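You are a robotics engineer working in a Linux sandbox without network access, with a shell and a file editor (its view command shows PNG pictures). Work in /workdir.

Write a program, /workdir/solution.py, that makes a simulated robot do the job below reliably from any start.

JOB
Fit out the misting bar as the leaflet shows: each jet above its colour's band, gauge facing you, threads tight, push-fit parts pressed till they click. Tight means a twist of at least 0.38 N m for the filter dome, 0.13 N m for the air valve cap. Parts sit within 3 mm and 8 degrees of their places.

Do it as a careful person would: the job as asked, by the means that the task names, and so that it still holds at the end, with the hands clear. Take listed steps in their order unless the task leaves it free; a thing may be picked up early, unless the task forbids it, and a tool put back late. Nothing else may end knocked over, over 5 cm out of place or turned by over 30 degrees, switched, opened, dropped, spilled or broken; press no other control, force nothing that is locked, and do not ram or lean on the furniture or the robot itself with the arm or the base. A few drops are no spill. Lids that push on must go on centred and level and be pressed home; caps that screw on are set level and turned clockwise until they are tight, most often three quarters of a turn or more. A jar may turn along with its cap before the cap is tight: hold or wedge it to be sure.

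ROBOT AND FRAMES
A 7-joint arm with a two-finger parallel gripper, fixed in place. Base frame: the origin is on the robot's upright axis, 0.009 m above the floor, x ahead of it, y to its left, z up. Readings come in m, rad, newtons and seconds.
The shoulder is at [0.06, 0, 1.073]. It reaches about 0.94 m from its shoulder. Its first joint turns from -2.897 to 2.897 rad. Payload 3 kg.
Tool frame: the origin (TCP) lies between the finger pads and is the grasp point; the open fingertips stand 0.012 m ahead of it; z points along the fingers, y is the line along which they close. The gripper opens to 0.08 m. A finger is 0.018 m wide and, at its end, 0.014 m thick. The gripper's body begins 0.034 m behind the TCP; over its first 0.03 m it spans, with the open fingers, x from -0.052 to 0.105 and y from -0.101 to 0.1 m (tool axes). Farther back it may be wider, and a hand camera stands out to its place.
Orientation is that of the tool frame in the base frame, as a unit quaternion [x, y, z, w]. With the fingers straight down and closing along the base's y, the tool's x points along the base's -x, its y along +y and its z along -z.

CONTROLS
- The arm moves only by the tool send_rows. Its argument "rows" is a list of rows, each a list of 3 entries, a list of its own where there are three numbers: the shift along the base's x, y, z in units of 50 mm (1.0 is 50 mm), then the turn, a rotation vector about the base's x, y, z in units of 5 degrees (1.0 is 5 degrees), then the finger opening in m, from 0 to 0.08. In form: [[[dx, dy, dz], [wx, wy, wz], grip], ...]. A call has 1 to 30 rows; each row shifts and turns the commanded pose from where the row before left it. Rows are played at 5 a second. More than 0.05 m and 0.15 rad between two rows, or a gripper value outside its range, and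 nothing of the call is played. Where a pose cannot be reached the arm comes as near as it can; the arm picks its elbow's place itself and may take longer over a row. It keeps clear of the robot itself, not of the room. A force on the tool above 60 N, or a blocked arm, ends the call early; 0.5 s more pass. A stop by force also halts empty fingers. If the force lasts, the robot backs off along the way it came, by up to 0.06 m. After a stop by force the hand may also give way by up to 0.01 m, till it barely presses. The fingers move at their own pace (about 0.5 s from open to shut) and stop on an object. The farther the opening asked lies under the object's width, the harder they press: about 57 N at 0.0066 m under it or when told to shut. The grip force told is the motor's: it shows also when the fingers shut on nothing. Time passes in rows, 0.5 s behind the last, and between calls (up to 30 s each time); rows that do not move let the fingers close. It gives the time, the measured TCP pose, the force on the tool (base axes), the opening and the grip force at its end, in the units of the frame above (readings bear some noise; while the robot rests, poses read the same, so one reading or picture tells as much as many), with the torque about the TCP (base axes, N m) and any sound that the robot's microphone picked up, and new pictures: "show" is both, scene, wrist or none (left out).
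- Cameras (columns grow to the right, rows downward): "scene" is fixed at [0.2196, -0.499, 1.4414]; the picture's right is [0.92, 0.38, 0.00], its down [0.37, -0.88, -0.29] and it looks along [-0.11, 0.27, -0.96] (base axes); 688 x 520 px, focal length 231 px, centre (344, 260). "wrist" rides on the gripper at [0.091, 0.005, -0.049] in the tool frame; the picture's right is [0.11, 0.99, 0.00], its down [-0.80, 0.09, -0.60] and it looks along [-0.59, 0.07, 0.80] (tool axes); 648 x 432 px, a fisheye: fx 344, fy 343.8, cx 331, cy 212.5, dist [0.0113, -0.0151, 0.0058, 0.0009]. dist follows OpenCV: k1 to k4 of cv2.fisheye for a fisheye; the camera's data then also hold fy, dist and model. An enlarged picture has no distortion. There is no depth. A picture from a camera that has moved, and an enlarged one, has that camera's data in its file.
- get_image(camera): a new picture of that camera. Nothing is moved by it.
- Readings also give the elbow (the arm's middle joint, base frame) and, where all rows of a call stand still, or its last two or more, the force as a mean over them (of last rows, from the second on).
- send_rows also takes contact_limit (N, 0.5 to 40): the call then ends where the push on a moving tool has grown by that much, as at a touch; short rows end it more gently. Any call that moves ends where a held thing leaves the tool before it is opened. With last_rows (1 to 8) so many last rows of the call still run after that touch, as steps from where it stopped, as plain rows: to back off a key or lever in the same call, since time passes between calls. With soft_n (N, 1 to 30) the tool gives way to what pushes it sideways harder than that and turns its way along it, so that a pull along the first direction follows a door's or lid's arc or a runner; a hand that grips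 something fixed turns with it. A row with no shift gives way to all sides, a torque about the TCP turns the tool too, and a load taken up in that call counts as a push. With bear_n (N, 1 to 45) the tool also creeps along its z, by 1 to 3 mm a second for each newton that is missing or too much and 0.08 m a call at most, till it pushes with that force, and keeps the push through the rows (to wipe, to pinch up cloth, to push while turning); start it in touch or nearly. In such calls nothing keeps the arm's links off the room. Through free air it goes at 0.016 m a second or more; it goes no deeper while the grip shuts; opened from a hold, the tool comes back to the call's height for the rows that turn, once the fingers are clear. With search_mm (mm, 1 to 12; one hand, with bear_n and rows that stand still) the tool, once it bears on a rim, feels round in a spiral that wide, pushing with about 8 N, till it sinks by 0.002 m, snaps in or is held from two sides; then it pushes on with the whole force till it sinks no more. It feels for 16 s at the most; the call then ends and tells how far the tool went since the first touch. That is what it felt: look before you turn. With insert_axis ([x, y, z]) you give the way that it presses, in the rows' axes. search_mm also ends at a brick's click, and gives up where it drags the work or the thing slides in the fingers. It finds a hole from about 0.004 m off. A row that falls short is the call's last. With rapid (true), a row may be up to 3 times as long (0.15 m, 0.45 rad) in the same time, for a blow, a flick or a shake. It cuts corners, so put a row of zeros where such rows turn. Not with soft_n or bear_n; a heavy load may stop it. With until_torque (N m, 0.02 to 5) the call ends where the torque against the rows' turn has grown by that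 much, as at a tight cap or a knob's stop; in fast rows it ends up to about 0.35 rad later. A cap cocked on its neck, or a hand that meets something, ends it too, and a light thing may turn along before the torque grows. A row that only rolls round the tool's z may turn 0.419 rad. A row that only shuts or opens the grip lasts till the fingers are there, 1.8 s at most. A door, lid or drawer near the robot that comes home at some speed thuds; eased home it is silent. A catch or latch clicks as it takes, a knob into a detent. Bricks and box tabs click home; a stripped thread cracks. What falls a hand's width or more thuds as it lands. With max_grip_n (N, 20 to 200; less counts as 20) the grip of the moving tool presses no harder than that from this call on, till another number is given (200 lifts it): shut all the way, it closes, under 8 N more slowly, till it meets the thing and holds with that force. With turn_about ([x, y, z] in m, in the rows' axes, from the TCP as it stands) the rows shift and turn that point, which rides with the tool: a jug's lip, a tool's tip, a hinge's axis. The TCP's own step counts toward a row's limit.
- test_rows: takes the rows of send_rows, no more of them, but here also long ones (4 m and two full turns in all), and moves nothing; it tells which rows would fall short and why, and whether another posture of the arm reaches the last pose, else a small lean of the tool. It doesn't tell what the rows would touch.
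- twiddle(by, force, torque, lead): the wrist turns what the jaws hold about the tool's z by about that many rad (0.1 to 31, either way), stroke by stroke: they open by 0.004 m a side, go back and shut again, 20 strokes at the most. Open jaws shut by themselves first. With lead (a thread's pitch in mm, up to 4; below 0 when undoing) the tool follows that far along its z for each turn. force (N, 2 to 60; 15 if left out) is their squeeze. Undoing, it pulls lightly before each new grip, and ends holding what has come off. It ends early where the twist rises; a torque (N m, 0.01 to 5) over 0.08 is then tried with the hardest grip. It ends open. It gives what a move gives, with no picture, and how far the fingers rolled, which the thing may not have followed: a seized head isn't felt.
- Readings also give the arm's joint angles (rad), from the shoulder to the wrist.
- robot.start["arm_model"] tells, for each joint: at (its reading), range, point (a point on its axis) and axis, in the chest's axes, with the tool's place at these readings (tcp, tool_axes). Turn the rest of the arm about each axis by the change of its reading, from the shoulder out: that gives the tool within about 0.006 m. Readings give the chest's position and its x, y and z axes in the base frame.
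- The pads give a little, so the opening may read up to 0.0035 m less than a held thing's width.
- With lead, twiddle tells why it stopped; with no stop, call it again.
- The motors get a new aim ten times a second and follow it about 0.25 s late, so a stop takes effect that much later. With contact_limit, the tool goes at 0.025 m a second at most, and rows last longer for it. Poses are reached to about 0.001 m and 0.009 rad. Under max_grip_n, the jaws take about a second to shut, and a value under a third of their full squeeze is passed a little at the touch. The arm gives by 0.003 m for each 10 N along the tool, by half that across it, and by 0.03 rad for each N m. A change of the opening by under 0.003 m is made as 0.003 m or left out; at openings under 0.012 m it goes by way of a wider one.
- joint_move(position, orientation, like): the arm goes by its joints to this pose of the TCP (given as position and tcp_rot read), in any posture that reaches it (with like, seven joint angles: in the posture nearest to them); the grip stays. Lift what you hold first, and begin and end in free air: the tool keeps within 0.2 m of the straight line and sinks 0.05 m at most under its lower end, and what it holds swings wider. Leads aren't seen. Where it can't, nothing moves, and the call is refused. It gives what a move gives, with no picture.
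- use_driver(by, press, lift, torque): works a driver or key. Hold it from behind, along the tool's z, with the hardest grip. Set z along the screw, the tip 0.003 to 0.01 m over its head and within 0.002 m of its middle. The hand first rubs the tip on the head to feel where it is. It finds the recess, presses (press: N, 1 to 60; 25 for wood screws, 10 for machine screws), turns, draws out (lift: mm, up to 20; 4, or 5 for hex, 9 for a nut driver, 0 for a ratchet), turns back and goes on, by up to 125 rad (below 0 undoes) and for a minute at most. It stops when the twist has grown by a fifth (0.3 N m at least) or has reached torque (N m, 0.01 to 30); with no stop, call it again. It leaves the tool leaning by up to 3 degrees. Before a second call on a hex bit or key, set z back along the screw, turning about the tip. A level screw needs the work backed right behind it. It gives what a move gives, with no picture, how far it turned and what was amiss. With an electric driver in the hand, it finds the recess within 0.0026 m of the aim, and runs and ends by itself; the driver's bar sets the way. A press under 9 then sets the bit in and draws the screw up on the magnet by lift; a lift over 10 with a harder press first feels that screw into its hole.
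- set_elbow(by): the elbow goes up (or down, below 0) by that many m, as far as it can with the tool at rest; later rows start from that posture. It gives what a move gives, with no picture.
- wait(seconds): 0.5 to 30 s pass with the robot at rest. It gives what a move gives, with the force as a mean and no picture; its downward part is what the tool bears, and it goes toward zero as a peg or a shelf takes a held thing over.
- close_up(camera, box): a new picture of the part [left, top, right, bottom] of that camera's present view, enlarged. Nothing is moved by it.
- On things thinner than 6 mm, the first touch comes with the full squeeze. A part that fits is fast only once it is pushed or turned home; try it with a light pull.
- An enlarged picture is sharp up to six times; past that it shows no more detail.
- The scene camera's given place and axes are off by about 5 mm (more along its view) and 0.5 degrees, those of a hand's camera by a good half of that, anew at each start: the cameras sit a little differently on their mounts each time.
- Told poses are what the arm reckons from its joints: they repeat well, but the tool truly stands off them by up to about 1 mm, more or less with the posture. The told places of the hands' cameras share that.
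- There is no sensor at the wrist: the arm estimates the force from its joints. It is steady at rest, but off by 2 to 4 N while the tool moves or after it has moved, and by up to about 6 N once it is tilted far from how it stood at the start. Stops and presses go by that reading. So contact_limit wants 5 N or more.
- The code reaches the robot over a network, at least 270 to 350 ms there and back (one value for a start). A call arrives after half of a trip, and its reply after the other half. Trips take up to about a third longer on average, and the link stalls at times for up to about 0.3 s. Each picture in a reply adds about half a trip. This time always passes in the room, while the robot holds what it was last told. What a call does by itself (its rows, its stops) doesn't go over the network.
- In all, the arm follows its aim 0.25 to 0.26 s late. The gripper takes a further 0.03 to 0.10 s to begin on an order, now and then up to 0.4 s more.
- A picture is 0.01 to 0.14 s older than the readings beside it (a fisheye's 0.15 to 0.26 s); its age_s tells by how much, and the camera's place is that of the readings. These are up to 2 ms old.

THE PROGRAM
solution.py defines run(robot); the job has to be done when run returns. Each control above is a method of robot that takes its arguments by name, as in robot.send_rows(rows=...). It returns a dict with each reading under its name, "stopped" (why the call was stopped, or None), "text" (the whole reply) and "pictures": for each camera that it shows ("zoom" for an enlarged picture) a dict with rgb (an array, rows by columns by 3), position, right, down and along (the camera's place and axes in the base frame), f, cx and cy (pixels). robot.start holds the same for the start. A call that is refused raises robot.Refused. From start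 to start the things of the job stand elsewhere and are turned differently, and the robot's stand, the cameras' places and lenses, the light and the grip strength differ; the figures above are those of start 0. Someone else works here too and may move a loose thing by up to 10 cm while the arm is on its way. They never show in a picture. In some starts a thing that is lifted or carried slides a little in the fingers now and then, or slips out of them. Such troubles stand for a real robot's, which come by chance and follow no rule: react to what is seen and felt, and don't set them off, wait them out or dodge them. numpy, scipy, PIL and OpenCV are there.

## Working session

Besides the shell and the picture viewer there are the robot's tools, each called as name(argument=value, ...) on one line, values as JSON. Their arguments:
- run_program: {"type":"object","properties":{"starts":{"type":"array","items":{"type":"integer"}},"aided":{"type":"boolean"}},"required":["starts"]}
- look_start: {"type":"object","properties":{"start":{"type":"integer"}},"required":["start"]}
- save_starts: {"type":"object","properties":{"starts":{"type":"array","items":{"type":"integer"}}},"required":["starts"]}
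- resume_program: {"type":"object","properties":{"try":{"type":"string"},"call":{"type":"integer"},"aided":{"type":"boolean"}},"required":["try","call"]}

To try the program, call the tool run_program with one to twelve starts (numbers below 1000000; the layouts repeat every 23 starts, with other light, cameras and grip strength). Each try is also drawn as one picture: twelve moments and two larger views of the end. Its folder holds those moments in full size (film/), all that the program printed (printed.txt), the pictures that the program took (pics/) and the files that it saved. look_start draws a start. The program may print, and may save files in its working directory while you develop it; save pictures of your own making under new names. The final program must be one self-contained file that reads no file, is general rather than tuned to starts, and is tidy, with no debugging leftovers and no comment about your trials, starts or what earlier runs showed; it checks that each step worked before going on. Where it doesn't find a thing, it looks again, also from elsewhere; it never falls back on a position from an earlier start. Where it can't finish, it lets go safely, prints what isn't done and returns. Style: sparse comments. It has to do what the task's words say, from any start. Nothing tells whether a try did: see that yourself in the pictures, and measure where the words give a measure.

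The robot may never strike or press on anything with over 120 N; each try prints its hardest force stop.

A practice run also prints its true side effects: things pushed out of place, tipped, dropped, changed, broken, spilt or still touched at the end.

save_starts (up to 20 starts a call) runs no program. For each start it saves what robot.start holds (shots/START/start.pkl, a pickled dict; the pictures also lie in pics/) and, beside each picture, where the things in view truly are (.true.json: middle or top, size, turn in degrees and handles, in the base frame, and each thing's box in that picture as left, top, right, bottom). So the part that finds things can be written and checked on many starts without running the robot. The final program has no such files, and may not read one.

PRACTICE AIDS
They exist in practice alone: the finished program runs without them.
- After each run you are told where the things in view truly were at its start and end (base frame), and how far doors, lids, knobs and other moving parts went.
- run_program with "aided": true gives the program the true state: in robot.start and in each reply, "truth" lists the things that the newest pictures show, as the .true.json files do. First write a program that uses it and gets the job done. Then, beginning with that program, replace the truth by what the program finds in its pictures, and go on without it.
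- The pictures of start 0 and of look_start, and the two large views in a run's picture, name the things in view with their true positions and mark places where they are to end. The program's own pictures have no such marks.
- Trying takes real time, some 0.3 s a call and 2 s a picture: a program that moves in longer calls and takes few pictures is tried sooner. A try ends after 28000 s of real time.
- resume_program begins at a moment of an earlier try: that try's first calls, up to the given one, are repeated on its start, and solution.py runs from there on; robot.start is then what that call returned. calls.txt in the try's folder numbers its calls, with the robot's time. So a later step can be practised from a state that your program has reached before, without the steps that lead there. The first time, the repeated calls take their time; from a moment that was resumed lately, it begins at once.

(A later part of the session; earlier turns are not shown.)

```bash
cd /workdir; cat src/a_geom.py src/b_lathe.py src/c_view.py src/d_models.py
```

```text
"""Fits out the misting bar: finds each part with the hand camera, stands it upright and seats it."""
from collections import namedtuple
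from functools import cached_property, lru_cache
from heapq import heapify, heappop, heappush
from itertools import islice, permutations, product

import cv2
import numpy as np
from scipy.optimize import least_squares
from scipy.spatial.transform import Rotation

MM = 0.001
EX, EY, UP = np.eye(3)


# ---------------------------------------------------------------- geometry

def unit(v):
    v = np.asarray(v, float)
    return v / (np.linalg.norm(v, axis=-1, keepdims=True) + 1e-12)


def norm(v):
    return float(np.linalg.norm(v))


def turn(rotvec):
    return cv2.Rodrigues(np.asarray(rotvec, float))[0]


def rotvec(R):
    return Rotation.from_matrix(R).as_rotvec()


def angle(a, b):
    return float(np.arctan2(norm(np.cross(a, b)), np.dot(a, b)))


def swing(a, b):
    """The shortest rotation that takes direction a to direction b."""
    axis = np.cross(a, b)
    if norm(axis) < 1e-9:
        axis = np.cross(a, EX if abs(a[0]) < 0.9 else EY)
    return turn(unit(axis) * angle(a, b))


def heading(azimuth):
    return np.array([np.cos(azimuth), np.sin(azimuth), 0.0])


def azimuth(v):
    return float(np.arctan2(v[1], v[0]))


def wrap(a):
    return (a + np.pi) % (2 * np.pi) - np.pi


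class Pose:
    def __init__(self, p=(0, 0, 0), R=None):
        self.p = np.array(p, float)
        self.R = np.eye(3) if R is None else np.array(R, float)

    def __mul__(self, other):
        return Pose(self.p + self.R @ other.p, self.R @ other.R)

    def __call__(self, points):
        return np.asarray(points) @ self.R.T + self.p

    @property
    def axis(self):
        return self.R[:, 2]

    def inv(self):
        return Pose(-self.p @ self.R, self.R.T)

    def local(self, points):
        return (np.asarray(points) - self.p) @ self.R

    def shifted(self, d):
        return Pose(self.p + d, self.R)

    def turned(self, R, about):
        return Pose(about + R @ (self.p - about), R @ self.R)


class Lathe:
    """A turned solid. The profile is (radius, height) in mm, counter-clockwise round the material;
    creases are the corners that also show where they are not on the outline."""

    def __init__(self, profile, creases=(), place=None, scale=1.0):
        self.v = np.array(profile, float) * MM * scale
        self.creases = list(creases)
        place = place or Pose()
        self.place = Pose(place.p * scale, place.R)
        self.d = np.roll(self.v, -1, 0) - self.v
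        self.n = unit(np.stack([self.d[:, 1], -self.d[:, 0]], 1))

    def crossings(self, P, D):
        """Distances along the rays P + t D at which they pass the surface (nan where they don't)."""
        (r0, h0), (dr, dh) = self.v.T, self.d.T
        flat = np.abs(dh) < 1e-6
        k = dr / np.where(flat, 1, dh)
        pz, dz = P[:, 2:], D[:, 2:]
        pp, pd, dd = [(a[:, :2] * b[:, :2]).sum(1, keepdims=True) for a, b in ((P, P), (P, D), (D, D))]
        rp = r0 + k * (pz - h0)
        a, b, c = dd - (k * dz) ** 2, pd - rp * k * dz, pp - rp ** 2
        with np.errstate(all="ignore"):
            root = np.sqrt(b * b - a * c)
            hits = []
            for t in ((-b + root) / a, (-b - root) / a):
                u = (pz + t * dz - h0) / dh
                hits.append(np.where(~flat & (u >= 0) & (u <= 1), t, np.nan))
            t = (h0 - pz) / dz
            u = (np.sqrt(pp + 2 * t * pd + t * t * dd) - r0) / dr
            hits.append(np.where(flat & (u >= 0) & (u <= 1), t, np.nan))
        return np.concatenate(hits, 1)

    def edges(self, eye, step):
        """Points, tangents and outward normals of the edges that may show from eye."""
        er, phi = np.hypot(eye[0], eye[1]), azimuth(eye)
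        rows = []
        for i, ((r, h), d, n) in enumerate(zip(self.v, self.d, self.n)):
            before = self.n[i - 1]
            if r > 0:
                t = np.linspace(-np.pi, np.pi, max(12, int(2 * np.pi * r / step)), endpoint=False)
                a, b = [m[0] * (er * np.cos(t) - r) + m[1] * (eye[2] - h) > 0 for m in (before, n)]
                convex = before[0] * n[1] - before[1] * n[0] > 0
                t = t[((a != b) & convex) | (a & b & (i in self.creases))]
                rows.append(np.column_stack([t, np.tile([r, h, 0, 0, 1, *unit(before + n), i], (len(t), 1))]))
            if abs(n[0]) > 1e-3 and max(r, r + d[0]) > 0:
                cos = (r - n[1] * (eye[2] - h) / n[0]) / max(er, 1e-6)
                count = int(np.hypot(*d) / step + 0.5)
                if abs(cos) < 1 and count:
                    u = (np.arange(count) + 0.5) / count
                    for t in (np.arccos(cos), -np.arccos(cos)):
                        rows.append(np.column_stack([np.full(count, t), r + u * d[0], h + u * d[1],
                                                     np.tile([*unit(d), 0, *n], (count, 1)), i + u]))
        t, r, h, tr, th, around, nr, nh, where = np.concatenate(rows).T
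        c, s = np.cos(t + phi), np.sin(t + phi)
        return (np.stack([r * c, r * s, h], 1), np.stack([tr * c - around * s, tr * s + around * c, th], 1),
                np.stack([nr * c, nr * s, nh], 1), where)

    def surface(self, step):
        points = []
        for v, d in zip(self.v, self.d):
            for u in np.arange(0, 1, step / max(np.hypot(*d), step)):
                r, h = v + u * d
                t = np.linspace(0, 2 * np.pi, int(2 * np.pi * r / step) + 1, endpoint=False)
                points.append(np.stack([r * np.cos(t), r * np.sin(t), np.full(len(t), h)], 1))
        return self.place(np.concatenate(points))


class Shape:
    """One or more turned solids in one frame; z is the way up once fitted."""

    def __init__(self, *lathes):
        self.lathes = lathes
        self.points = np.concatenate([lathe.surface(3 * MM) for lathe in lathes])
        low, self.height = self.points[:, 2].min(), self.points[:, 2].max()
        self.middle = UP * (low + self.height) / 2
        self.radius = np.hypot(*self.points[:, :2].T).max()
        self.reach = np.linalg.norm(self.points - self.middle, axis=1).max()

    @cached_property
    def skin(self):
        return np.concatenate([lathe.surface(1.5 * MM) for lathe in self.lathes])

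    def crossings(self, P, eye):
        D = unit(eye - P)
        return np.concatenate([l.crossings(l.place.local(P), D @ l.place.R) for l in self.lathes], 1)

    def edges(self, eye, step):
        """Visible edge points, their tangents and normals, and which of them lie on the outline."""
        found = []
        for k, lathe in enumerate(self.lathes):
            P, T, N, where = lathe.edges(lathe.place.local(eye), step)
            found.append((lathe.place(P), T @ lathe.place.R.T, N @ lathe.place.R.T, where + 100 * k))
        P, T, N, where = [np.concatenate(x) for x in zip(*found)]
        t = self.crossings(P + N * 0.05 * MM, eye)
        seen = ~(t > 0).any(1)
        self.where = where[seen]
        return P[seen], T[seen], N[seen], ~(t[seen] < 0).any(1)


# ---------------------------------------------------------------- pictures

FINE = (2 * MM, 1.2 * MM, 0.7 * MM)


class View:
    """A picture with its camera. mount is the hand camera's correction (shift, turn) in tool axes."""

    def __init__(self, pic, tool=None, mount=None, opening=0.08):
        self.rgb = pic["rgb"]
        self.f = np.array([pic["f"], pic.get("fy", pic["f"])])
        self.c = np.array([pic["cx"], pic["cy"]])
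        self.dist = np.array(pic["dist"]) if pic.get("model") == "fisheye" else None
        self.told = Pose(pic["position"], np.array([pic["right"], pic["down"], pic["along"]]).T)
        self.size = np.array(self.rgb.shape[1::-1])
        self.tool, self.opening, self.cam = tool, opening, self.told
        self.cache = {}
        if mount is not None:
            self.remount(mount)

    def remount(self, mount):
        R = self.tool.R
        self.cam = Pose(self.told.p + R @ mount[:3], turn(R @ mount[3:]) @ self.told.R)

    def bend(self, t):
        return 1 + sum(k * t ** (2 * i + 2) for i, k in enumerate(self.dist))

    def project(self, points):
        d = self.cam.local(points)
        if self.dist is None:
            xy = d[..., :2] / np.maximum(d[..., 2:], 1e-4)
        else:
            r = np.linalg.norm(d[..., :2], axis=-1, keepdims=True) + 1e-12
            t = np.arctan2(r, d[..., 2:])
            xy = d[..., :2] / r * t * self.bend(np.minimum(t, 1.4))
        return xy * self.f + self.c - 0.5

    def ray(self, uv):
        xy = (np.asarray(uv, float) + 0.5 - self.c) / self.f
        z = np.ones_like(xy[..., :1])
        if self.dist is not None:
            t = r = np.linalg.norm(xy, axis=-1, keepdims=True) + 1e-12
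            for _ in range(6):
                t = r / self.bend(t)
            xy, z = xy / r * np.sin(t), np.cos(t)
        return unit(np.concatenate([xy, z], -1) @ self.cam.R.T)

    def at_height(self, uv, z):
        d = self.ray(uv)
        return self.cam.p + d * (z - self.cam.p[2]) / np.minimum(d[..., 2:], -1e-3)

    def inside(self, uv, margin=0):
        return np.all((uv >= margin) & (uv <= self.size - 1 - margin), axis=-1)

    def centrality(self, uv):
        return 1 - 0.5 * np.abs(2 * uv / self.size - 1).max() ** 4

    def covers(self, part, uv):
        middle = part.pose(part.shape.middle)
        return norm(self.project(middle) - uv) * self.pixel(middle) < part.shape.radius

    def pixel(self, point):
        """The size of a pixel at that point, in m."""
        return norm(point - self.cam.p) / self.f[0]

    def smooth(self, sigma):
        if sigma not in self.cache:
            self.cache[sigma] = cv2.GaussianBlur(self.rgb.astype(np.float32), (0, 0), sigma)
        return self.cache[sigma]


def sample(image, uv):
    uv = np.asarray(uv, np.float32)
    flat = uv.reshape(len(uv), -1, 2)
    out = cv2.remap(image, flat, None, cv2.INTER_LINEAR, borderMode=cv2.BORDER_REPLICATE)
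    return out.reshape(uv.shape[:-1] + image.shape[2:])


def hidden(points, eye, others):
    """Which points lie behind one of the (shape, pose) pairs."""
    out = np.zeros(len(points), bool)
    for shape, pose in others:
        middle = pose(shape.middle) - eye
        near = np.linalg.norm(np.cross(unit(points - eye), middle), axis=1) < shape.reach
        if near.any():
            out[near] |= (shape.crossings(pose.local(points[near]), pose.local(eye)) > 0.3 * MM).any(1)
    return out


def behind_hand(view, points):
    if view.tool is None or not len(points):
        return np.zeros(len(points), bool)
    eye, ends = view.tool.local(view.cam.p), view.tool.local(points)
    out = np.zeros(len(points), bool)
    near = unit(ends - eye)[:, 0] < -0.6
    rays = ends[near] - eye + 1e-12
    for low, high in hand_boxes(view.opening)[:SEEN_BOXES]:
        a, b = (low - 0.7 * MM - eye) / rays, (high + 0.7 * MM - eye) / rays
        out[near] |= np.maximum(np.minimum(a, b).max(1), 0) < np.minimum(np.maximum(a, b).min(1), 1)
    return out


class Match:
    """A shape's edges in one view, each with the strongest picture edges within reach (m) of it."""

    def __init__(self, view, shape, pose, reach, others=()):
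        self.view = view
        self.pixel = view.pixel(pose(shape.middle))
        step = max(shape.reach / 28, 1.5 * self.pixel)
        P, T, N, outline = shape.edges(pose.local(view.cam.p), step)
        W = pose(P)
        uv = view.project(W)
        keep = view.inside(uv, 4) & ~behind_hand(view, W) & ~hidden(W, view.cam.p, others)
        self.where = shape.where[keep]
        self.share = keep.mean()
        self.P, self.outline, self.uv = P[keep], outline[keep], uv[keep]
        self.count = int(keep.sum())
        if not self.count:
            return
        t = unit(view.project(pose(self.P + 1e-5 * T[keep])) - self.uv)
        n = t[:, ::-1] * [1, -1]
        self.n = n * np.sign(((view.project(pose(self.P + 1e-5 * N[keep])) - self.uv) * n).sum(1) + 1e-12)[:, None]
        span = max(reach / self.pixel, 3.5)
        blur = 0.8 if span < 14 else 1.5 if span < 40 else 3.0
        stride = blur * 0.6
        along = np.arange(-int(span / stride) - 2, int(span / stride) + 3) * stride
        line = self.uv[:, None] + along[:, None] * self.n[:, None]
        rgb = sum(sample(view.smooth(blur), line + k * 1.6 * blur * t[:, None]) for k in (-1, 0, 1)) / 3
        d = rgb[:, 2:] - rgb[:, :-2]
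        grey = d.mean(2, keepdims=True)
        g = np.sqrt(grey[..., 0] ** 2 + 2 * ((d - grey) ** 2).sum(2))
        a, b, c = g[:, :-2], g[:, 1:-1], g[:, 2:]
        strength = np.where((b > a) & (b >= c), b / (rgb[:, 2:-2].mean(2) + 25), 0)
        best = np.argsort(-strength, 1)[:, :3]
        a, b, c, self.strength = [np.take_along_axis(x, best, 1) for x in (a, b, c, strength)]
        self.offset = along[2:-2][best] + stride * np.clip(0.5 * (a - c) / np.minimum(a - 2 * b + c, -1e-6), -1, 1)
        self.weight = (np.clip((self.strength - 0.012) / 0.05, 0, 1)
                       * np.sqrt(self.strength / (self.strength[:, :1] + 1e-9)))

    def moved(self, pose):
        return ((self.view.project(pose(self.P)) - self.uv) * self.n).sum(1)

    def support(self, slack=0.35 * MM):
        width = max(slack / self.pixel, 0.8)
        return (np.sqrt(self.weight) * np.exp(-0.5 * (self.offset / width) ** 4)).max(1)


def align(scene, prior, reaches, others=()):
    """Finds the numbers x for which scene(x), a list of (view, shape, pose), lies on the pictures' edges."""
    prior = np.array(prior, float)
    x = np.zeros(len(prior))
    for reach in reaches:
        matches = [Match(view, shape, pose, reach, others) for view, shape, pose in scene(x)]
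        used = [m for m in matches if m.count]
        if not used:
            break
        columns = []
        for nudge in np.diag(prior * 1e-3):
            columns.append(np.concatenate([m.moved(s[2]) for m, s in zip(matches, scene(x + nudge)) if m.count]) * 1e3)
        J = np.array(columns).T
        offset, weight = [np.concatenate([getattr(m, k) for m in used]) for k in ("offset", "weight")]
        pixel = np.concatenate([np.full(m.count, m.pixel) for m in used])
        step = np.zeros(len(x))
        for narrow in (0.7, 0.5, 0.4, 0.3, 0.25, 0.2):
            sigma = np.maximum(reach * narrow / pixel, 0.7)
            w = weight * np.exp(-0.5 * ((offset - (J @ step)[:, None]) / sigma[:, None]) ** 2)
            w /= (w.sum(1, keepdims=True) + 0.15) * 4 * sigma[:, None] ** 2
            step = np.linalg.solve(J.T @ (J * w.sum(1)[:, None]) + np.eye(len(x)), J.T @ (w * offset).sum(1) - x / prior)
        x = x + step * prior
    return x


def fit(views, shape, pose, spread, others=(), reaches=FINE, axes=np.eye(3)):
    """The pose, shifted and turned onto the pictures' edges by about spread (m and rad along the axes)."""
    def moved(x):
        return pose.turned(turn(axes @ x[3:]), pose(shape.middle)).shifted(axes @ x[:3])

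    return moved(align(lambda x: [(view, shape, moved(x)) for view in views], spread, reaches, others))


class Hunt:
    """Slides a shape's edges over a coarse crop of a view, up to radius (m) from a point."""

    def __init__(self, view, shape, point, radius, tint=None, others=()):
        self.view, self.shape, self.others = view, shape, others
        pixel = view.pixel(point)
        self.cell = max(min(shape.reach / 24, shape.radius / 9), pixel)
        self.k = self.cell / pixel
        self.slide = int(radius / self.cell) + 1
        half = self.slide + int(1.9 * shape.reach / self.cell) + 4
        self.size = 2 * half + 1
        self.corner = view.project(point) - half * self.k
        uv = self.corner + np.stack(np.meshgrid(*[np.arange(self.size)] * 2), -1) * self.k
        rgb = sample(view.smooth(0.8 if self.k < 2.5 else 1.5 if self.k < 5 else 3.0), uv)
        seen = view.inside(uv, self.k).astype(np.float32)
        gy, gx = np.gradient(rgb, axis=(0, 1))
        ty, tx = np.gradient(tint(rgb).astype(np.float32)) if tint else (0 * seen, 0 * seen)
        level = rgb.mean(2) + 25
        turns = np.arange(16) * np.pi / 8
        slopes = []
        for a in turns[:8]:
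            d = gx * np.float32(np.cos(a)) + gy * np.float32(np.sin(a))
            grey = d.mean(2, keepdims=True)
            slopes.append(np.sqrt(grey[..., 0] ** 2 + 2 * ((d - grey) ** 2).sum(2)) / level)
        edges = [np.maximum(slopes[i] - 1.5 * slopes[i - 4], 0) / (slopes[i] + 0.035) * seen for i in range(8)] * 2
        steps = [np.clip(-2.2 * (tx * np.cos(a) + ty * np.sin(a)), -0.3, 1) * seen for a in turns]
        outlines = [(e + s) / 2 for e, s in zip(edges, steps)] if tint else edges
        self.maps = [cv2.GaussianBlur(m.astype(np.float32), (0, 0), 0.6) for m in edges + outlines]

    def best(self, pose):
        """The best score of the shape turned like pose, and the pixel of its middle there."""
        view, width = self.view, 2 * self.slide + 1
        P, T, N, outline = self.shape.edges(pose.local(view.cam.p), 1.6 * self.cell)
        uv = view.project(pose(P))
        n = (view.project(pose(P + 1e-5 * T)) - uv)[:, ::-1] * [1, -1]
        n *= np.sign(((view.project(pose(P + 1e-5 * N)) - uv) * n).sum(1) + 1e-18)[:, None]
        index = np.round(np.arctan2(n[:, 1], n[:, 0]) * 8 / np.pi).astype(int) % 16 + 16 * outline
        at = np.round((uv - self.corner) / self.k).astype(int) - self.slide
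        keep = ((at >= 0) & (at + width <= self.size)).all(1)
        keep &= ~behind_hand(view, pose(P)) & ~hidden(pose(P), view.cam.p, self.others)
        total = np.zeros((width, width), np.float32)
        for (u, v), i in zip(at[keep], index[keep]):
            total += self.maps[i][v:v + width, u:u + width]
        _, score, _, spot = cv2.minMaxLoc(total)
        return (score / max(keep.sum(), 0.5 * len(keep)),
                view.project(pose(self.shape.middle)) + (np.array(spot) - self.slide) * self.k)


# ---------------------------------------------------------------- the hand, the bar and the parts

SEEN_BOXES = 7
PAD_NOTCH = np.array([8.8, 0, 3.2]) * MM
BENCH_HEIGHT = 0.735
PORT_X, PORT_TOP = np.array([0, 65, 130, 195]), 56
FIXTURES = {"gauge port": (-65, 58), "head": (-135, 70), "valve": (260, 78)}
PLATE = np.array([[-205, -44, 0], [314, 44, 8]])
CLAMPS = [np.array([[x - 5, -19, 0], [x + 5, 19, 18]]) for x in (-90, 32, 163, 226)]
RACK = np.array([[-115, -85, 0], [115, 25, 16]])
BOARD, BOARD_HOLE = np.array([[-40, -35, 0], [110, 35, 16]]), np.array([80, 0, 16])
GAUGE_CENTRE = UP * 44
ROUGHNESS = {"dome": 1.0 * MM, "cap": 0.7 * MM, "gauge": 0.6 * MM}
HOLDER_LEVEL = {"riser": 5, "ring": 25, "jet": 7}
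SEARCH_ORDER = ("dome", "cap", "ring", "cartridge", "float", "gauge", "riser", "jet", "spreader")
COLOURS = ("blue", "orange", "green", "red")
ALONG_X = turn(EY * np.pi / 2)
ALONG_Y = turn(-EX * np.pi / 2)

# Heights in mm: where a part is gripped, how much higher will do, how deep it sits; the grip force in N.
Handling = namedtuple("Handling", "grip leeway depth force fixing")
HANDLING = {
    "float": Handling(34, 6.5, 26, 25, "loose"),
    "ring": Handling(3, 8, 12, 20, "loose"),
    "cartridge": Handling(52, 6.5, 10, 30, "loose"),
    "cap": Handling(12, 6.5, 10.2, 40, "thread"),
    "dome": Handling(40, 6.5, 8, 200, "thread"),
    "gauge": Handling(44, 6.5, 12, 200, "click"),
    "riser": Handling(71, 7, 11, 200, "click"),
    "jet": Handling(16.5, 7, 9, 200, "click"),
    "spreader": Handling(16.9, 6.5, 8, 40, "click"),
}

PROFILES = {
    "port": [([(0, -11), (10.8, -11), (10.8, -3), (10, -3), (10, -1), (9, 0), (5, 0), (4.15, -0.9), (4.15, -10),
               (0, -10)], [3, 7])],
    "pipe": [([(0, -203), (8, -203), (8, -189), (14.5, -189)]
              + [(r, x + dx) for x in (-65, *PORT_X, 260) for r, dx in ((14, -18), (16, -18), (16, 18), (14, 18))]
              + [(14, 287), (17, 287), (17, 305), (0, 305)], [], Pose(UP * 28 * MM, ALONG_X))],
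    "holder": [([(0, 0), (30, 0), (30, 16), (0, 16)], [])],
    "peg": [([(0, -9), (23.5, -9), (23.5, 0), (20.3, 0), (20.3, 5), (19, 6.5), (0, 6.5)], [])],
    "gauge port": [([(0, -12), (11, -12), (11, -1), (10, 0), (6.8, 0), (5.93, -0.9), (5.93, -11), (0, -11)], [5])],
    "head": [([(0, -62), (27, -62), (27, -13), (26, -12), (21.5, -12), (21.5, -1.5), (20, 0), (17, 0), (15.5, -1.5),
               (15.5, -10), (0, -10)], [2, 5, 8])],
    "valve": [([(0, -35), (15, -35), (15, -1), (14, 0), (12, 0), (10.9, -1), (10.9, -30), (0, -30)], [5])],
    "float": [([(0, 0), (8, 0), (10, 2), (10, 34), (8, 36), (0, 36)], [])],
    "ring": [([(22.4, 0), (26.4, 0), (26.4, 3.5), (22.4, 3.5)], [])],
    "cartridge": [([(11.5, 0), (14, 0), (15, 1), (15, 5), (14.3, 5), (14.3, 28), (15, 28), (15, 32), (14.3, 32),
                    (14.3, 55), (15, 55), (15, 59), (14, 60), (11.5, 60)], [0, 4, 5, 8, 9, 13])],
    "cap": [([(15.5, 0), (19, 0), (19, 18.7), (15, 24.6), (2.9, 24.6), (2.9, 21.5), (13, 21.5), (15.5, 17)], [0, 4])],
    "dome": [([(22, 0), (26, 0), (26, 13.3), (24.3, 15.5), (23.4, 57), (18.5, 64.3), (0, 64.3), (0, 61), (17, 61),
               (22, 13)], [0])],
    "gauge": [([(0, 0), (4.8, 0), (5.75, 1), (5.75, 12), (8.7, 12), (8.7, 24), (0, 24)], []),
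              ([(0, -11), (20.6, -11), (22, -9.6), (22, 9.6), (20.6, 11), (0, 11)], [1, 4], Pose(GAUGE_CENTRE * MM, ALONG_Y))],
    "riser": [([(0, 0), (3.2, 0), (4, 0.8), (4, 11), (7.5, 11), (7.5, 14), (6, 15), (6, 63), (8, 66), (8, 78), (7, 79),
                (4.9, 79), (4.1, 78.2), (4.1, 69), (0, 69)], [12])],
    "jet": [([(0, 0), (3.2, 0), (4, 0.8), (4, 9), (8.6, 9), (8.6, 21.2), (7.1, 23), (3, 23), (3, 30), (2.2, 31),
              (0, 31)], [])],
    "spreader": [([(3.1, 0), (7.3, 0), (7.3, 14), (10.5, 16), (10.5, 17.8), (0, 17.8), (0, 9), (3.1, 9)], [0, 4])],
}


@lru_cache
def make_shapes(scale):
    return {name: Shape(*[Lathe(*spec, scale=scale) for spec in specs]) for name, specs in PROFILES.items()}


def hand_boxes(opening):
    """The hand as boxes (low corner, high corner) in tool axes; the fingertips come first."""
    w = opening / 2 / MM
    boxes = []
    for x, y0, y1, z0, z1 in ((9, 0, 13.5, -5, 12), (9.5, 5, 20, -15, -5), (10.5, 8, 26, -34, -15)):
        boxes += [((-x, w + y0, z0), (x, w + y1, z1)), ((-x, -w - y1, z0), (x, -w - y0, z1))]
    boxes += [((-19, -101, -55), (19, 101, -35)), ((-26, -104, -104), (26, 104, -55)),
              ((-53, -16, -81), (0, 16, -42)), ((66, -20, -84), (96, 20, -44)), ((96, -20, -84), (108, 20, -55)),
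              ((25, -10, -100), (70, 10, -62)), ((-46, -46, -260), (46, 46, -88)),
              ((-56, -56, -160), (0, 0, -105)), ((-68, -68, -160), (-10, -10, -108)),
              ((-82, -82, -160), (-28, -28, -110)), ((-62, -62, -270), (62, 62, -160))]
    return np.array(boxes) * MM
```

```bash
cd /workdir; cat src/f_bench.py
```

```text
# ---------------------------------------------------------------- what is on the bench

HUES = {"blue": (222, 25), "green": (138, 25), "orange": (21, 12), "red": (-1, 18), "yellow": (46, 9)}
STOCK = [("float", "yellow"), ("ring", "red"), ("cartridge", "yellow"), ("cap", "red"), ("dome", "black"),
         ("gauge", "grey")] + [("riser", "black"), ("spreader", "grey")] * 4 + [("jet", c) for c in COLOURS]
FIXED_PLACES = (("float", "valve"), ("ring", "head"), ("cartridge", "head"), ("cap", "valve"), ("dome", "head"),
                ("gauge", "gauge port"))
LYING_PITCH = {"spreader": 0.19, "dome": -0.02}
WORK_AREA = np.array([[-0.56, -0.36], [0.66, 0.26]])
LEAFLET_LEAN = np.radians(31)


def hsv(rgb):
    return cv2.cvtColor(np.float32(rgb).reshape(1, -1, 3), cv2.COLOR_RGB2HSV)[0].T.reshape((3,) + np.shape(rgb)[:-1])


def ramp(x, zero, one):
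    return np.clip((x - zero) / (one - zero), 0, 1)


def warmth(rgb):
    return (rgb[..., 0] - rgb[..., 2]) / (rgb[..., 0] + rgb[..., 2] + 0.05)


class Part:
    def __init__(self, kind, colour, shape):
        self.kind, self.colour, self.shape = kind, colour, shape
        self.name = f"{colour} jet" if kind == "jet" else kind
        self.pose = self.hue = self.last = self.safe_at = None
        self.fitted = False


class Slot:
    """The place of one part: in or on the mouth of its host, a (shape, pose) pair."""

    def __init__(self, kind, host, mm, name=None):
        self.kind, self.host, self.name = kind, host, name or kind
        self.depth = HANDLING[kind].depth * mm
        self.mouth = host[1](UP * host[0].height)
        self.seat = Pose(self.mouth - UP * self.depth, host[1].R)


class Bench:
    """The bar, the parts and the things round them, as far as they have been seen."""

    def __init__(self, bar, scale, views):
        self.bar, self.mm, self.shapes = bar, MM * scale, make_shapes(scale)
        self.level = bar.p[2]
        self.parts = [Part(kind, colour, self.shapes[kind]) for kind, colour in STOCK]
        self.ports = [Pose(bar(np.array([x, 0, PORT_TOP]) * self.mm), bar.R) for x in PORT_X]
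        self.sites = {name: Pose(bar(np.array([x, 0, top]) * self.mm), bar.R) for name, (x, top) in FIXTURES.items()}
        self.rack = self.board = self.leaflet = self.wood = None
        self.front = WORK_AREA[0, 1]
        rim = np.array([heading(a) for a in np.arange(12) * np.pi / 6]) * 7 * self.mm
        self.white = self.colour_at([(view, port.p + rim) for view in views for port in self.ports])
        self.bands = self.read_bands(views)

    def slots(self):
        """Every place to be filled, in the leaflet's order."""
        def stacked(kind, below, names):
            return [Slot(kind, (self.shapes[s.kind], s.seat), self.mm, name) for s, name in zip(below, names)]

        fixed = [Slot(kind, (self.shapes[site], self.sites[site]), self.mm) for kind, site in FIXED_PLACES]
        risers = [Slot("riser", (self.shapes["port"], port), self.mm) for port in self.ports]
        jets = stacked("jet", risers, [f"{band} jet" for band in self.bands])
        return fixed + risers + jets + stacked("spreader", jets, [None] * 4)

    @staticmethod
    def colour_at(spots):
        seen = [sample(view.smooth(0.8), view.project(points))[view.inside(view.project(points), 2)
                                                               & ~behind_hand(view, points)] for view, points in spots]
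        return np.median(np.concatenate(seen), 0)

    def read_bands(self, views):
        """The band colour of each port; the light shifts all four hues alike."""
        hues = []
        for port in self.ports:
            spots = [(view, np.array([port.p + (heading(azimuth(view.cam.p - port.p) + a) * 10.8 - UP * 7) * self.mm
                                      for a in np.linspace(-0.7, 0.7, 7)])) for view in views]
            hues.append(hsv(self.colour_at(spots) / self.white)[0])

        def mismatch(order):
            off = wrap(np.radians(np.array(hues) - [HUES[colour][0] for colour in order]))
            return off.var() + 0.1 * off.mean() ** 2

        return min(permutations(COLOURS), key=mismatch)

    def tint(self, colour):
        """A function that tells, from 0 to 1, how much pixels have that colour."""
        def share(rgb):
            rgb = rgb / self.white
            hue, saturation, value = hsv(rgb)
            if colour in HUES:
                middle, width = HUES[colour]
                pale = 0.28 if middle > 90 else np.clip(hsv(self.wood)[1] + 0.04, 0.42, 0.54)
                off = np.abs((hue - middle + 180) % 360 - 180)
                return ramp(off, width + 3, width - 2) * ramp(saturation, pale, pale + 0.13)
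            if colour == "black":
                return ramp((rgb[..., 0] - rgb[..., 2]) / (self.wood[0] - self.wood[2]), 0.5, 0.2) * ramp(value, 0.72, 0.5)
            return ramp(warmth(rgb) / warmth(self.wood), 0.7, 0.1) * ramp(value, 0.35, 0.55)

        return share

    def slabs(self):
        """The flat things on the bench, each as a frame and two corners in it."""
        known = [(self.bar, PLATE), (self.rack, RACK), (self.board, BOARD)] + [(self.bar, clamp) for clamp in CLAMPS]
        return [(frame, corners * self.mm) for frame, corners in known if frame]

    def support(self, point):
        tops = [high[2] for frame, (low, high) in self.slabs()
                if np.all(((frame.local(point) > low) & (frame.local(point) < high))[:2])]
        return self.level + max(tops, default=0)

    def solids(self, *but):
        """The bar's fittings and the parts, as (shape, pose) pairs."""
        return ([(self.shapes["pipe"], self.bar)] + [(self.shapes["port"], port) for port in self.ports]
                + [(self.shapes[name], pose) for name, pose in self.sites.items()]
                + [(part.shape, part.pose) for part in self.parts if part.pose and part not in but])

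    def holder(self, part, pose):
        """What hides some of a part that stands in the rack or on the peg."""
        foot = HOLDER_LEVEL.get(part.kind, np.inf) * self.mm + self.level
        if pose.axis[2] < 0.9 or abs(pose.p[2] - foot) > 7 * MM:
            return []
        if part.kind == "ring":
            return [(self.shapes["peg"], Pose([*pose.p[:2], foot]))]
        return [(self.shapes["holder"], Pose([*pose.p[:2], self.level]))]

    def likeness(self, view, part, pose, others):
        """How well the picture bears out that the part is at that pose, from 0 to 1, and how much of it shows."""
        slack = ROUGHNESS.get(part.kind, 0.35 * MM)
        match = Match(view, part.shape, pose, max(MM, 1.5 * slack), others)
        if match.share < 0.3 or match.outline.sum() < 8:
            return 0.0, 0.0
        inside = sample(view.smooth(0.8), match.uv - max(1.2 * MM / match.pixel, 2) * match.n)
        edges = match.support(slack).mean()
        colour = self.tint(part.colour)(inside).mean() / (0.45 if part.kind in ("float", "ring", "cap", "jet") else 0.2)
        stem = match.P[:, 2] < 21 * self.mm
        if part.kind == "gauge" and stem.sum() > 15:  # its mirror sides make weak edges, so the brass stem counts too
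            hue, saturation, _ = hsv(inside[stem] / self.white)
            edges *= 0.7 + 0.55 * ramp(np.mean((np.abs(hue - 44) < 14) & (saturation > hsv(self.wood)[1] + 0.1)), 0.1, 0.4)
        return edges * min(1, colour), match.share

    def stances(self, part):
        """The ways in which a part can rest: its rotation, and how high its foot is if it is in its holder."""
        upright = [turn(UP * a) for a in np.arange(12) * np.pi / 12] if part.kind == "gauge" else [np.eye(3)]
        ways = [(R, None) for R in upright if part.kind not in ("riser", "jet")]
        if part.kind in HOLDER_LEVEL:
            ways.append((np.eye(3), HOLDER_LEVEL[part.kind] * self.mm))
        if part.kind in ("cap", "dome", "spreader"):
            ways.append((turn(EX * np.pi), None))
        if part.kind != "ring":
            lying = turn(EY * (np.pi / 2 - LYING_PITCH.get(part.kind, 0))) @ turn(UP * np.pi / 2)
            count = {"riser": 72, "gauge": 72, "dome": 48, "spreader": 16, "cap": 16}.get(part.kind, 24)
            ways += [(turn(UP * a) @ lying, None) for a in np.arange(count) * 2 * np.pi / count]
        return ways

    def resting(self, view, uv, shape, R, foot):
        middle = R @ shape.middle
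        if foot is None:
            height = middle[2] - (shape.points @ R[2]).min()
            height += self.support(view.at_height(uv, self.level + height + 4 * MM))
        else:
            height = self.level + foot + middle[2]
        return Pose(view.at_height(uv, height) - middle, R)

    def recognise(self, view, part, uv, radius):
        """The likeliest pose of the part within radius of that pixel, with its likeness."""
        shape = part.shape
        point = view.at_height(uv, self.level + shape.reach)
        others = [(s, p) for s, p in self.solids(part)
                  if norm(p(s.middle) - point) < s.reach + shape.reach + radius + 0.06]
        hunt = Hunt(view, shape, point, radius, None if part.colour == "grey" else self.tint(part.colour))
        tries = [(*hunt.best(self.resting(view, uv, shape, *way)), way) for way in self.stances(part)]
        tries.sort(key=lambda t: -t[0])
        best, spread = (0.0, None), [3 * MM, 3 * MM, 1.5 * MM, 0.06, 0.06, 0.15]
        for score, spot, way in tries[:4] + [t for t in tries[4:] if t[2][0][2, 2] > 0.9][:1]:
            if score < max(0.14, 0.65 * tries[0][0]):
                continue
            start = self.resting(view, spot, shape, *way)
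            round_it = others + self.holder(part, start)
            pose = fit([view], shape, start, spread, round_it, (4 * MM,) + FINE)
            likeness, share = self.likeness(view, part, pose, round_it)
            likeness *= min(1, 0.7 + share ** 2)
            if likeness > best[0] and abs((pose(shape.middle) - start(shape.middle))[2]) < 0.012:
                best = (likeness, pose)
        return best

    def confirm(self, view, part, pose):
        """The part's pose in a close view, given where it should be, or None."""
        middle = pose(part.shape.middle)
        others = [(s, p) for s, p in self.solids(part) if norm(p(s.middle) - middle) < s.reach + 0.1] + self.holder(part, pose)
        starts = [pose]
        if part.kind == "jet" and pose.axis[2] < 0.7:
            starts.append(pose.turned(turn(UP * np.pi), pose(UP * 16 * self.mm)))
        fits = [fit([view], part.shape, start, [3 * MM, 3 * MM, MM, 0.05, 0.05, 0.15], others, (4 * MM,) + FINE) for start in starts]
        best = max([(self.likeness(view, part, found, others)[0], found) for found in fits], key=lambda b: b[0])
        if best[0] < 0.65:
            best = max(best, self.recognise(view, part, view.project(middle), 0.016), key=lambda b: b[0])
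        self.score = best
        if best[0] < 0.45:
            return None
        flipped = part.kind == "gauge" and best[1].R[:, 1] @ pose.R[:, 1] < 0
        return best[1] * Pose(R=turn(UP * np.pi * flipped))

    def in_mouth(self, view, part, seat):
        """The part's pose if it stands on or straight above the seat, or None."""
        others = [(s, p) for s, p in self.solids(part) if norm(p(s.middle) - seat.p) < s.reach + 0.1]
        axes = turn(UP * azimuth(seat.p - view.cam.p))
        fits = [fit([view], part.shape, seat.shifted(UP * rise * MM), [1e-6, 1.5 * MM, 2 * MM, 0.02, 0.01, 0.1], others, FINE, axes)
                for rise in (0, 2.5, 5, 7.5, 10)]
        best = max([(self.likeness(view, part, found, others)[0], found) for found in fits], key=lambda b: b[0])
        self.score = best
        return best[1] if best[0] > 0.55 else None

    def borne_out(self, views, part, pose):
        """The part's mean likeness in those of the views that show its place, or 1 if none does."""
        others = self.solids(part) + self.holder(part, pose)
        scores = [self.likeness(view, part, fit([view], part.shape, pose, [1.5 * MM] * 3 + [0.04] * 3, others,
                                                (3.5 * MM,) + FINE), others)
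                  for view in views if view.inside(view.project(pose(part.shape.middle)), 35)]
        likeness, share = np.array(scores + [(1, 0.01)]).T
        return np.average(likeness, weights=share ** 2)

    def blobs(self, view, part):
        """Patches of the part's colour and size that no known thing accounts for: (strength, pixel)."""
        step = 3
        uv = np.stack(np.meshgrid(*[np.arange(1, n, step) for n in view.size]), -1)
        rgb = sample(view.smooth(1.5), uv)
        colour = self.tint(part.colour)(rgb).astype(np.float32)
        if part.colour == "grey":
            colour *= np.minimum(rgb.mean(2) / np.median(rgb), 1.5)
        points = view.at_height(uv, self.level + part.shape.reach)
        on_bar = self.bar.local(points)[..., :2]
        free = np.all((on_bar > (WORK_AREA[0, 0], self.front - 0.012)) & (on_bar < WORK_AREA[1]), -1)
        free[free] = ~behind_hand(view, points[free])
        free = free.astype(np.uint8)
        clouds = [pose(shape.points[::5]) for shape, pose in self.solids() if shape is not self.shapes["peg"]]
        for cloud in clouds + [self.leaflet_face(0.03)]:
            cloud = cloud[unit(cloud - view.cam.p) @ view.cam.axis > 0.3]
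            if len(cloud) > 2:
                cv2.fillConvexPoly(free, cv2.convexHull(np.int32(view.project(cloud) / step)), 0)
        free = cv2.erode(free, None)
        size = 0.7 * part.shape.radius / view.pixel(points[len(points) // 2, points.shape[1] // 2]) / step
        colour *= free if part.colour != "grey" else 1
        contrast = cv2.GaussianBlur(colour, (0, 0), size) - cv2.GaussianBlur(colour, (0, 0), 2.5 * size)
        contrast = contrast * free / {"ring": 0.25, "cartridge": 0.5}.get(part.kind, 1)
        found = []
        while len(found) < 10:
            _, strength, _, spot = cv2.minMaxLoc(contrast)
            if strength < 0.07:
                break
            found.append((strength, uv[spot[::-1]]))
            cv2.circle(contrast, spot, int(2.5 * size) + 2, 0, -1)
        if part.kind == "spreader":  # grey on grey makes no patch
            plate = view.project(self.bar([np.array([x, y, 20]) * self.mm for x in range(-195, 315, 36) for y in (-32, 32)]))
            found += [(0.1, spot) for spot in plate[view.inside(plate, 60)]]
        if part.kind == "riser":  # they stand in a row
            row = [p.pose(p.shape.middle) for p in self.parts if p.kind == "riser" and p.pose and not p.fitted]
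            beside = [view.project(a + unit(b - a) * side * self.mm) for a, b in zip(row, row[1:] + row[:1]) for side in (-60, 60)]
            found += [(0.24, spot) for spot in beside if view.inside(spot, 40)]
        return found

    def search(self, views, kinds=None, faintest=0.07):
        """Looks in the views for the parts whose place is not known."""
        for weakest, enough in ((0.25, 0.72), (faintest, 0.6)):
            tried = {}
            for part in sorted(self.parts, key=lambda p: SEARCH_ORDER.index(p.kind)):
                if part.pose or (kinds and part.kind not in kinds):
                    continue
                if part.name not in tried:
                    blobs = [(strength * view.centrality(uv), view, uv)
                             for view in views for strength, uv in self.blobs(view, part) if strength > weakest]
                    tried[part.name] = iter(sorted(blobs, key=lambda b: -b[0])[:120 if part.kind == "spreader" else 25])
                for _, view, uv in tried[part.name]:
                    if any(other.pose and other.name == part.name and view.covers(other, uv) for other in self.parts):
                        continue
                    likeness, pose = self.recognise(view, part, uv, max(part.shape.reach, 0.02))
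                    needed = enough + 0.12 * (part.kind == "spreader")
                    plain = likeness > 0.75 and part.colour != "grey"
                    if (likeness > needed and not self.taken(part, pose)
                            and (bo := self.borne_out([] if plain else [v for v in views if v is not view], part, pose)) > needed - 0.1):
                        part.pose, part.seen = pose, (likeness, view, bo)
                        if part.kind == "gauge":
                            self.find_dial(views, part)
                        break
        self.tell_red_from_orange(views)

    def tell_red_from_orange(self, views):
        jets = [part for part in self.parts if part.name in ("orange jet", "red jet")]
        for jet in jets:
            if jet.pose and jet.hue is None:
                body = jet.pose(jet.shape.points[::7] * [0.6, 0.6, 0.2] + UP * 13 * self.mm)
                jet.hue = wrap(np.radians(hsv(self.colour_at([(view, body) for view in views]) / self.white)[0]))
        orange, red = jets
        if orange.pose and red.pose and orange.hue < red.hue:
            orange.pose, orange.hue, red.pose, red.hue = red.pose, red.hue, orange.pose, orange.hue

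    def taken(self, part, pose):
        """Whether something else is already there."""
        points, middle = pose(part.shape.points[::3]), pose(part.shape.middle)
        for shape, other in self.solids(part):
            if norm(other(shape.middle) - middle) < shape.reach + part.shape.reach:
                inside = (shape.crossings(other.local(points), np.ones(3)) > 0).sum(1) % 2
                if inside.mean() > (0.08 if part.kind == "spreader" else 0.3):
                    return True
        return any(other.pose and other is not part and not other.fitted
                   and norm(other.pose(other.shape.middle) - middle) < 0.012 for other in self.parts)

    def find_dial(self, views, gauge):
        """Turns the gauge's frame so that the face with the marks on it looks along -y."""
        centre = GAUGE_CENTRE * self.mm
        sights = [(unit(gauge.pose.local(view.cam.p) - centre)[1], view) for view in views
                  if view.inside(view.project(gauge.pose(centre)), 30)]
        side, view = max(sights, key=lambda s: abs(s[0]), default=(0, None))
        if abs(side) < 0.3:
            return
        x, z = np.meshgrid(*[np.arange(-17, 17, 0.5)] * 2)
        face = gauge.pose(centre + np.stack([x, 0 * x + 11 * np.sign(side), z], -1) * self.mm)
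        grey = cv2.GaussianBlur(sample(view.smooth(0.8), view.project(face)).mean(2), (0, 0), 0.8)
        marks = 1 - grey / (cv2.morphologyEx(grey, cv2.MORPH_CLOSE, np.ones((11, 11))) + 1e-6)
        self.marks = (side, np.percentile(marks[np.hypot(x, z) < 14], 90))
        if (self.marks[1] > 0.07) == (side > 0):
            gauge.pose = gauge.pose * Pose(R=turn(UP * np.pi))

    def leaflet_face(self, step):
        if self.leaflet is None:
            return np.zeros((0, 3))
        frame, width = self.leaflet
        x, z = np.meshgrid(np.linspace(0, width, int(width / step) + 2), np.arange(0, 0.38, step))
        return frame(np.stack([x, z * np.tan(LEAFLET_LEAN), z], -1).reshape(-1, 3))

    def map_top(self, views):
        """Finds the colour of the bench top, its front edge and the foot of the leaflet."""
        cell, low, high = 4 * MM, np.array([-0.45, -0.45]), (0.55, 0.32)
        plans = [plan_view(view, self.bar, low, high, cell) for view in views]
        x, y = np.meshgrid(np.arange(low[0], high[0], cell), np.arange(low[1], high[1], cell))
        self.wood = np.median(np.concatenate([rgb[seen & (np.abs(y + 0.08) < 0.15)] for rgb, seen in plans]), 0) / self.white
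        seen = np.any([seen for _, seen in plans], 0)
        wood = np.any([seen & (warmth(rgb / self.white) > 0.55 * warmth(self.wood)) for rgb, seen in plans], 0)
        self.front = y[np.argmax(wood.sum(1) > 0.6 * seen.sum(1) + 10), 0]
        paper = np.float32(np.where(wood, -1, seen & (y > PLATE[1, 1] * self.mm + 0.008)))
        best, middle = 0.7, tuple((np.array([0.06, 0.13]) - low) / cell)
        for yaw in np.arange(-30, 31):
            warp = cv2.getRotationMatrix2D(middle, float(yaw), 1)
            level = cv2.warpAffine(paper, warp, paper.shape[::-1])
            band = cv2.blur(level, (91, 5))
            _, score, _, (u, v) = cv2.minMaxLoc(band[6:] - band[:-6])
            if score > best:
                gaps = np.flatnonzero(np.r_[True, level[v + 4:v + 10, 1:-1].mean(0) < -0.3, True])
                left, right = min(gaps[gaps <= u].max(), u - 45), max(gaps[gaps >= u].min(), u + 45)
                corner = cv2.invertAffineTransform(warp) @ [left, v + 3, 1] * cell + low
                best = score
                self.leaflet = (self.bar * Pose([*corner, 0], turn(UP * np.radians(yaw))), (right - left) * cell)

    def map_holders(self, views):
        """Places the rack by the risers that stand in it, and the ring's board by the hole beside the ring."""
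        def standing(kind):
            return [p.pose.p for p in self.parts if p.kind == kind and p.pose and self.holder(p, p.pose)]

        feet = sorted(standing("riser"), key=lambda p: p @ self.bar.R[:, 0])
        if len(feet) == 4:
            self.rack = Pose([*np.mean(feet, 0)[:2], self.level], turn(UP * azimuth(feet[-1] - feet[0])))
        for foot in standing("ring"):
            def darkness(yaw):
                hole = Pose([*foot[:2], self.level], turn(UP * yaw))(BOARD_HOLE * self.mm)
                rim = np.array([heading(a) for a in np.arange(8) * np.pi / 4]) * self.mm
                spots = [[(view, hole + r * rim) for view in views] for r in (2.5, 12)]
                return np.nan_to_num(self.colour_at(spots[0]).mean() / self.colour_at(spots[1]).mean(), nan=1)

            yaws = np.radians(np.arange(0, 360, 1.5))
            dark = np.array([darkness(yaw) for yaw in yaws])
            yaw = yaws[np.argmin(sum(np.roll(dark, k) for k in range(-2, 3)))]
            self.board = Pose([*foot[:2], self.level], turn(UP * yaw))
            self.sites["peg"] = Pose(self.board(UP * HOLDER_LEVEL["ring"] * self.mm))
```

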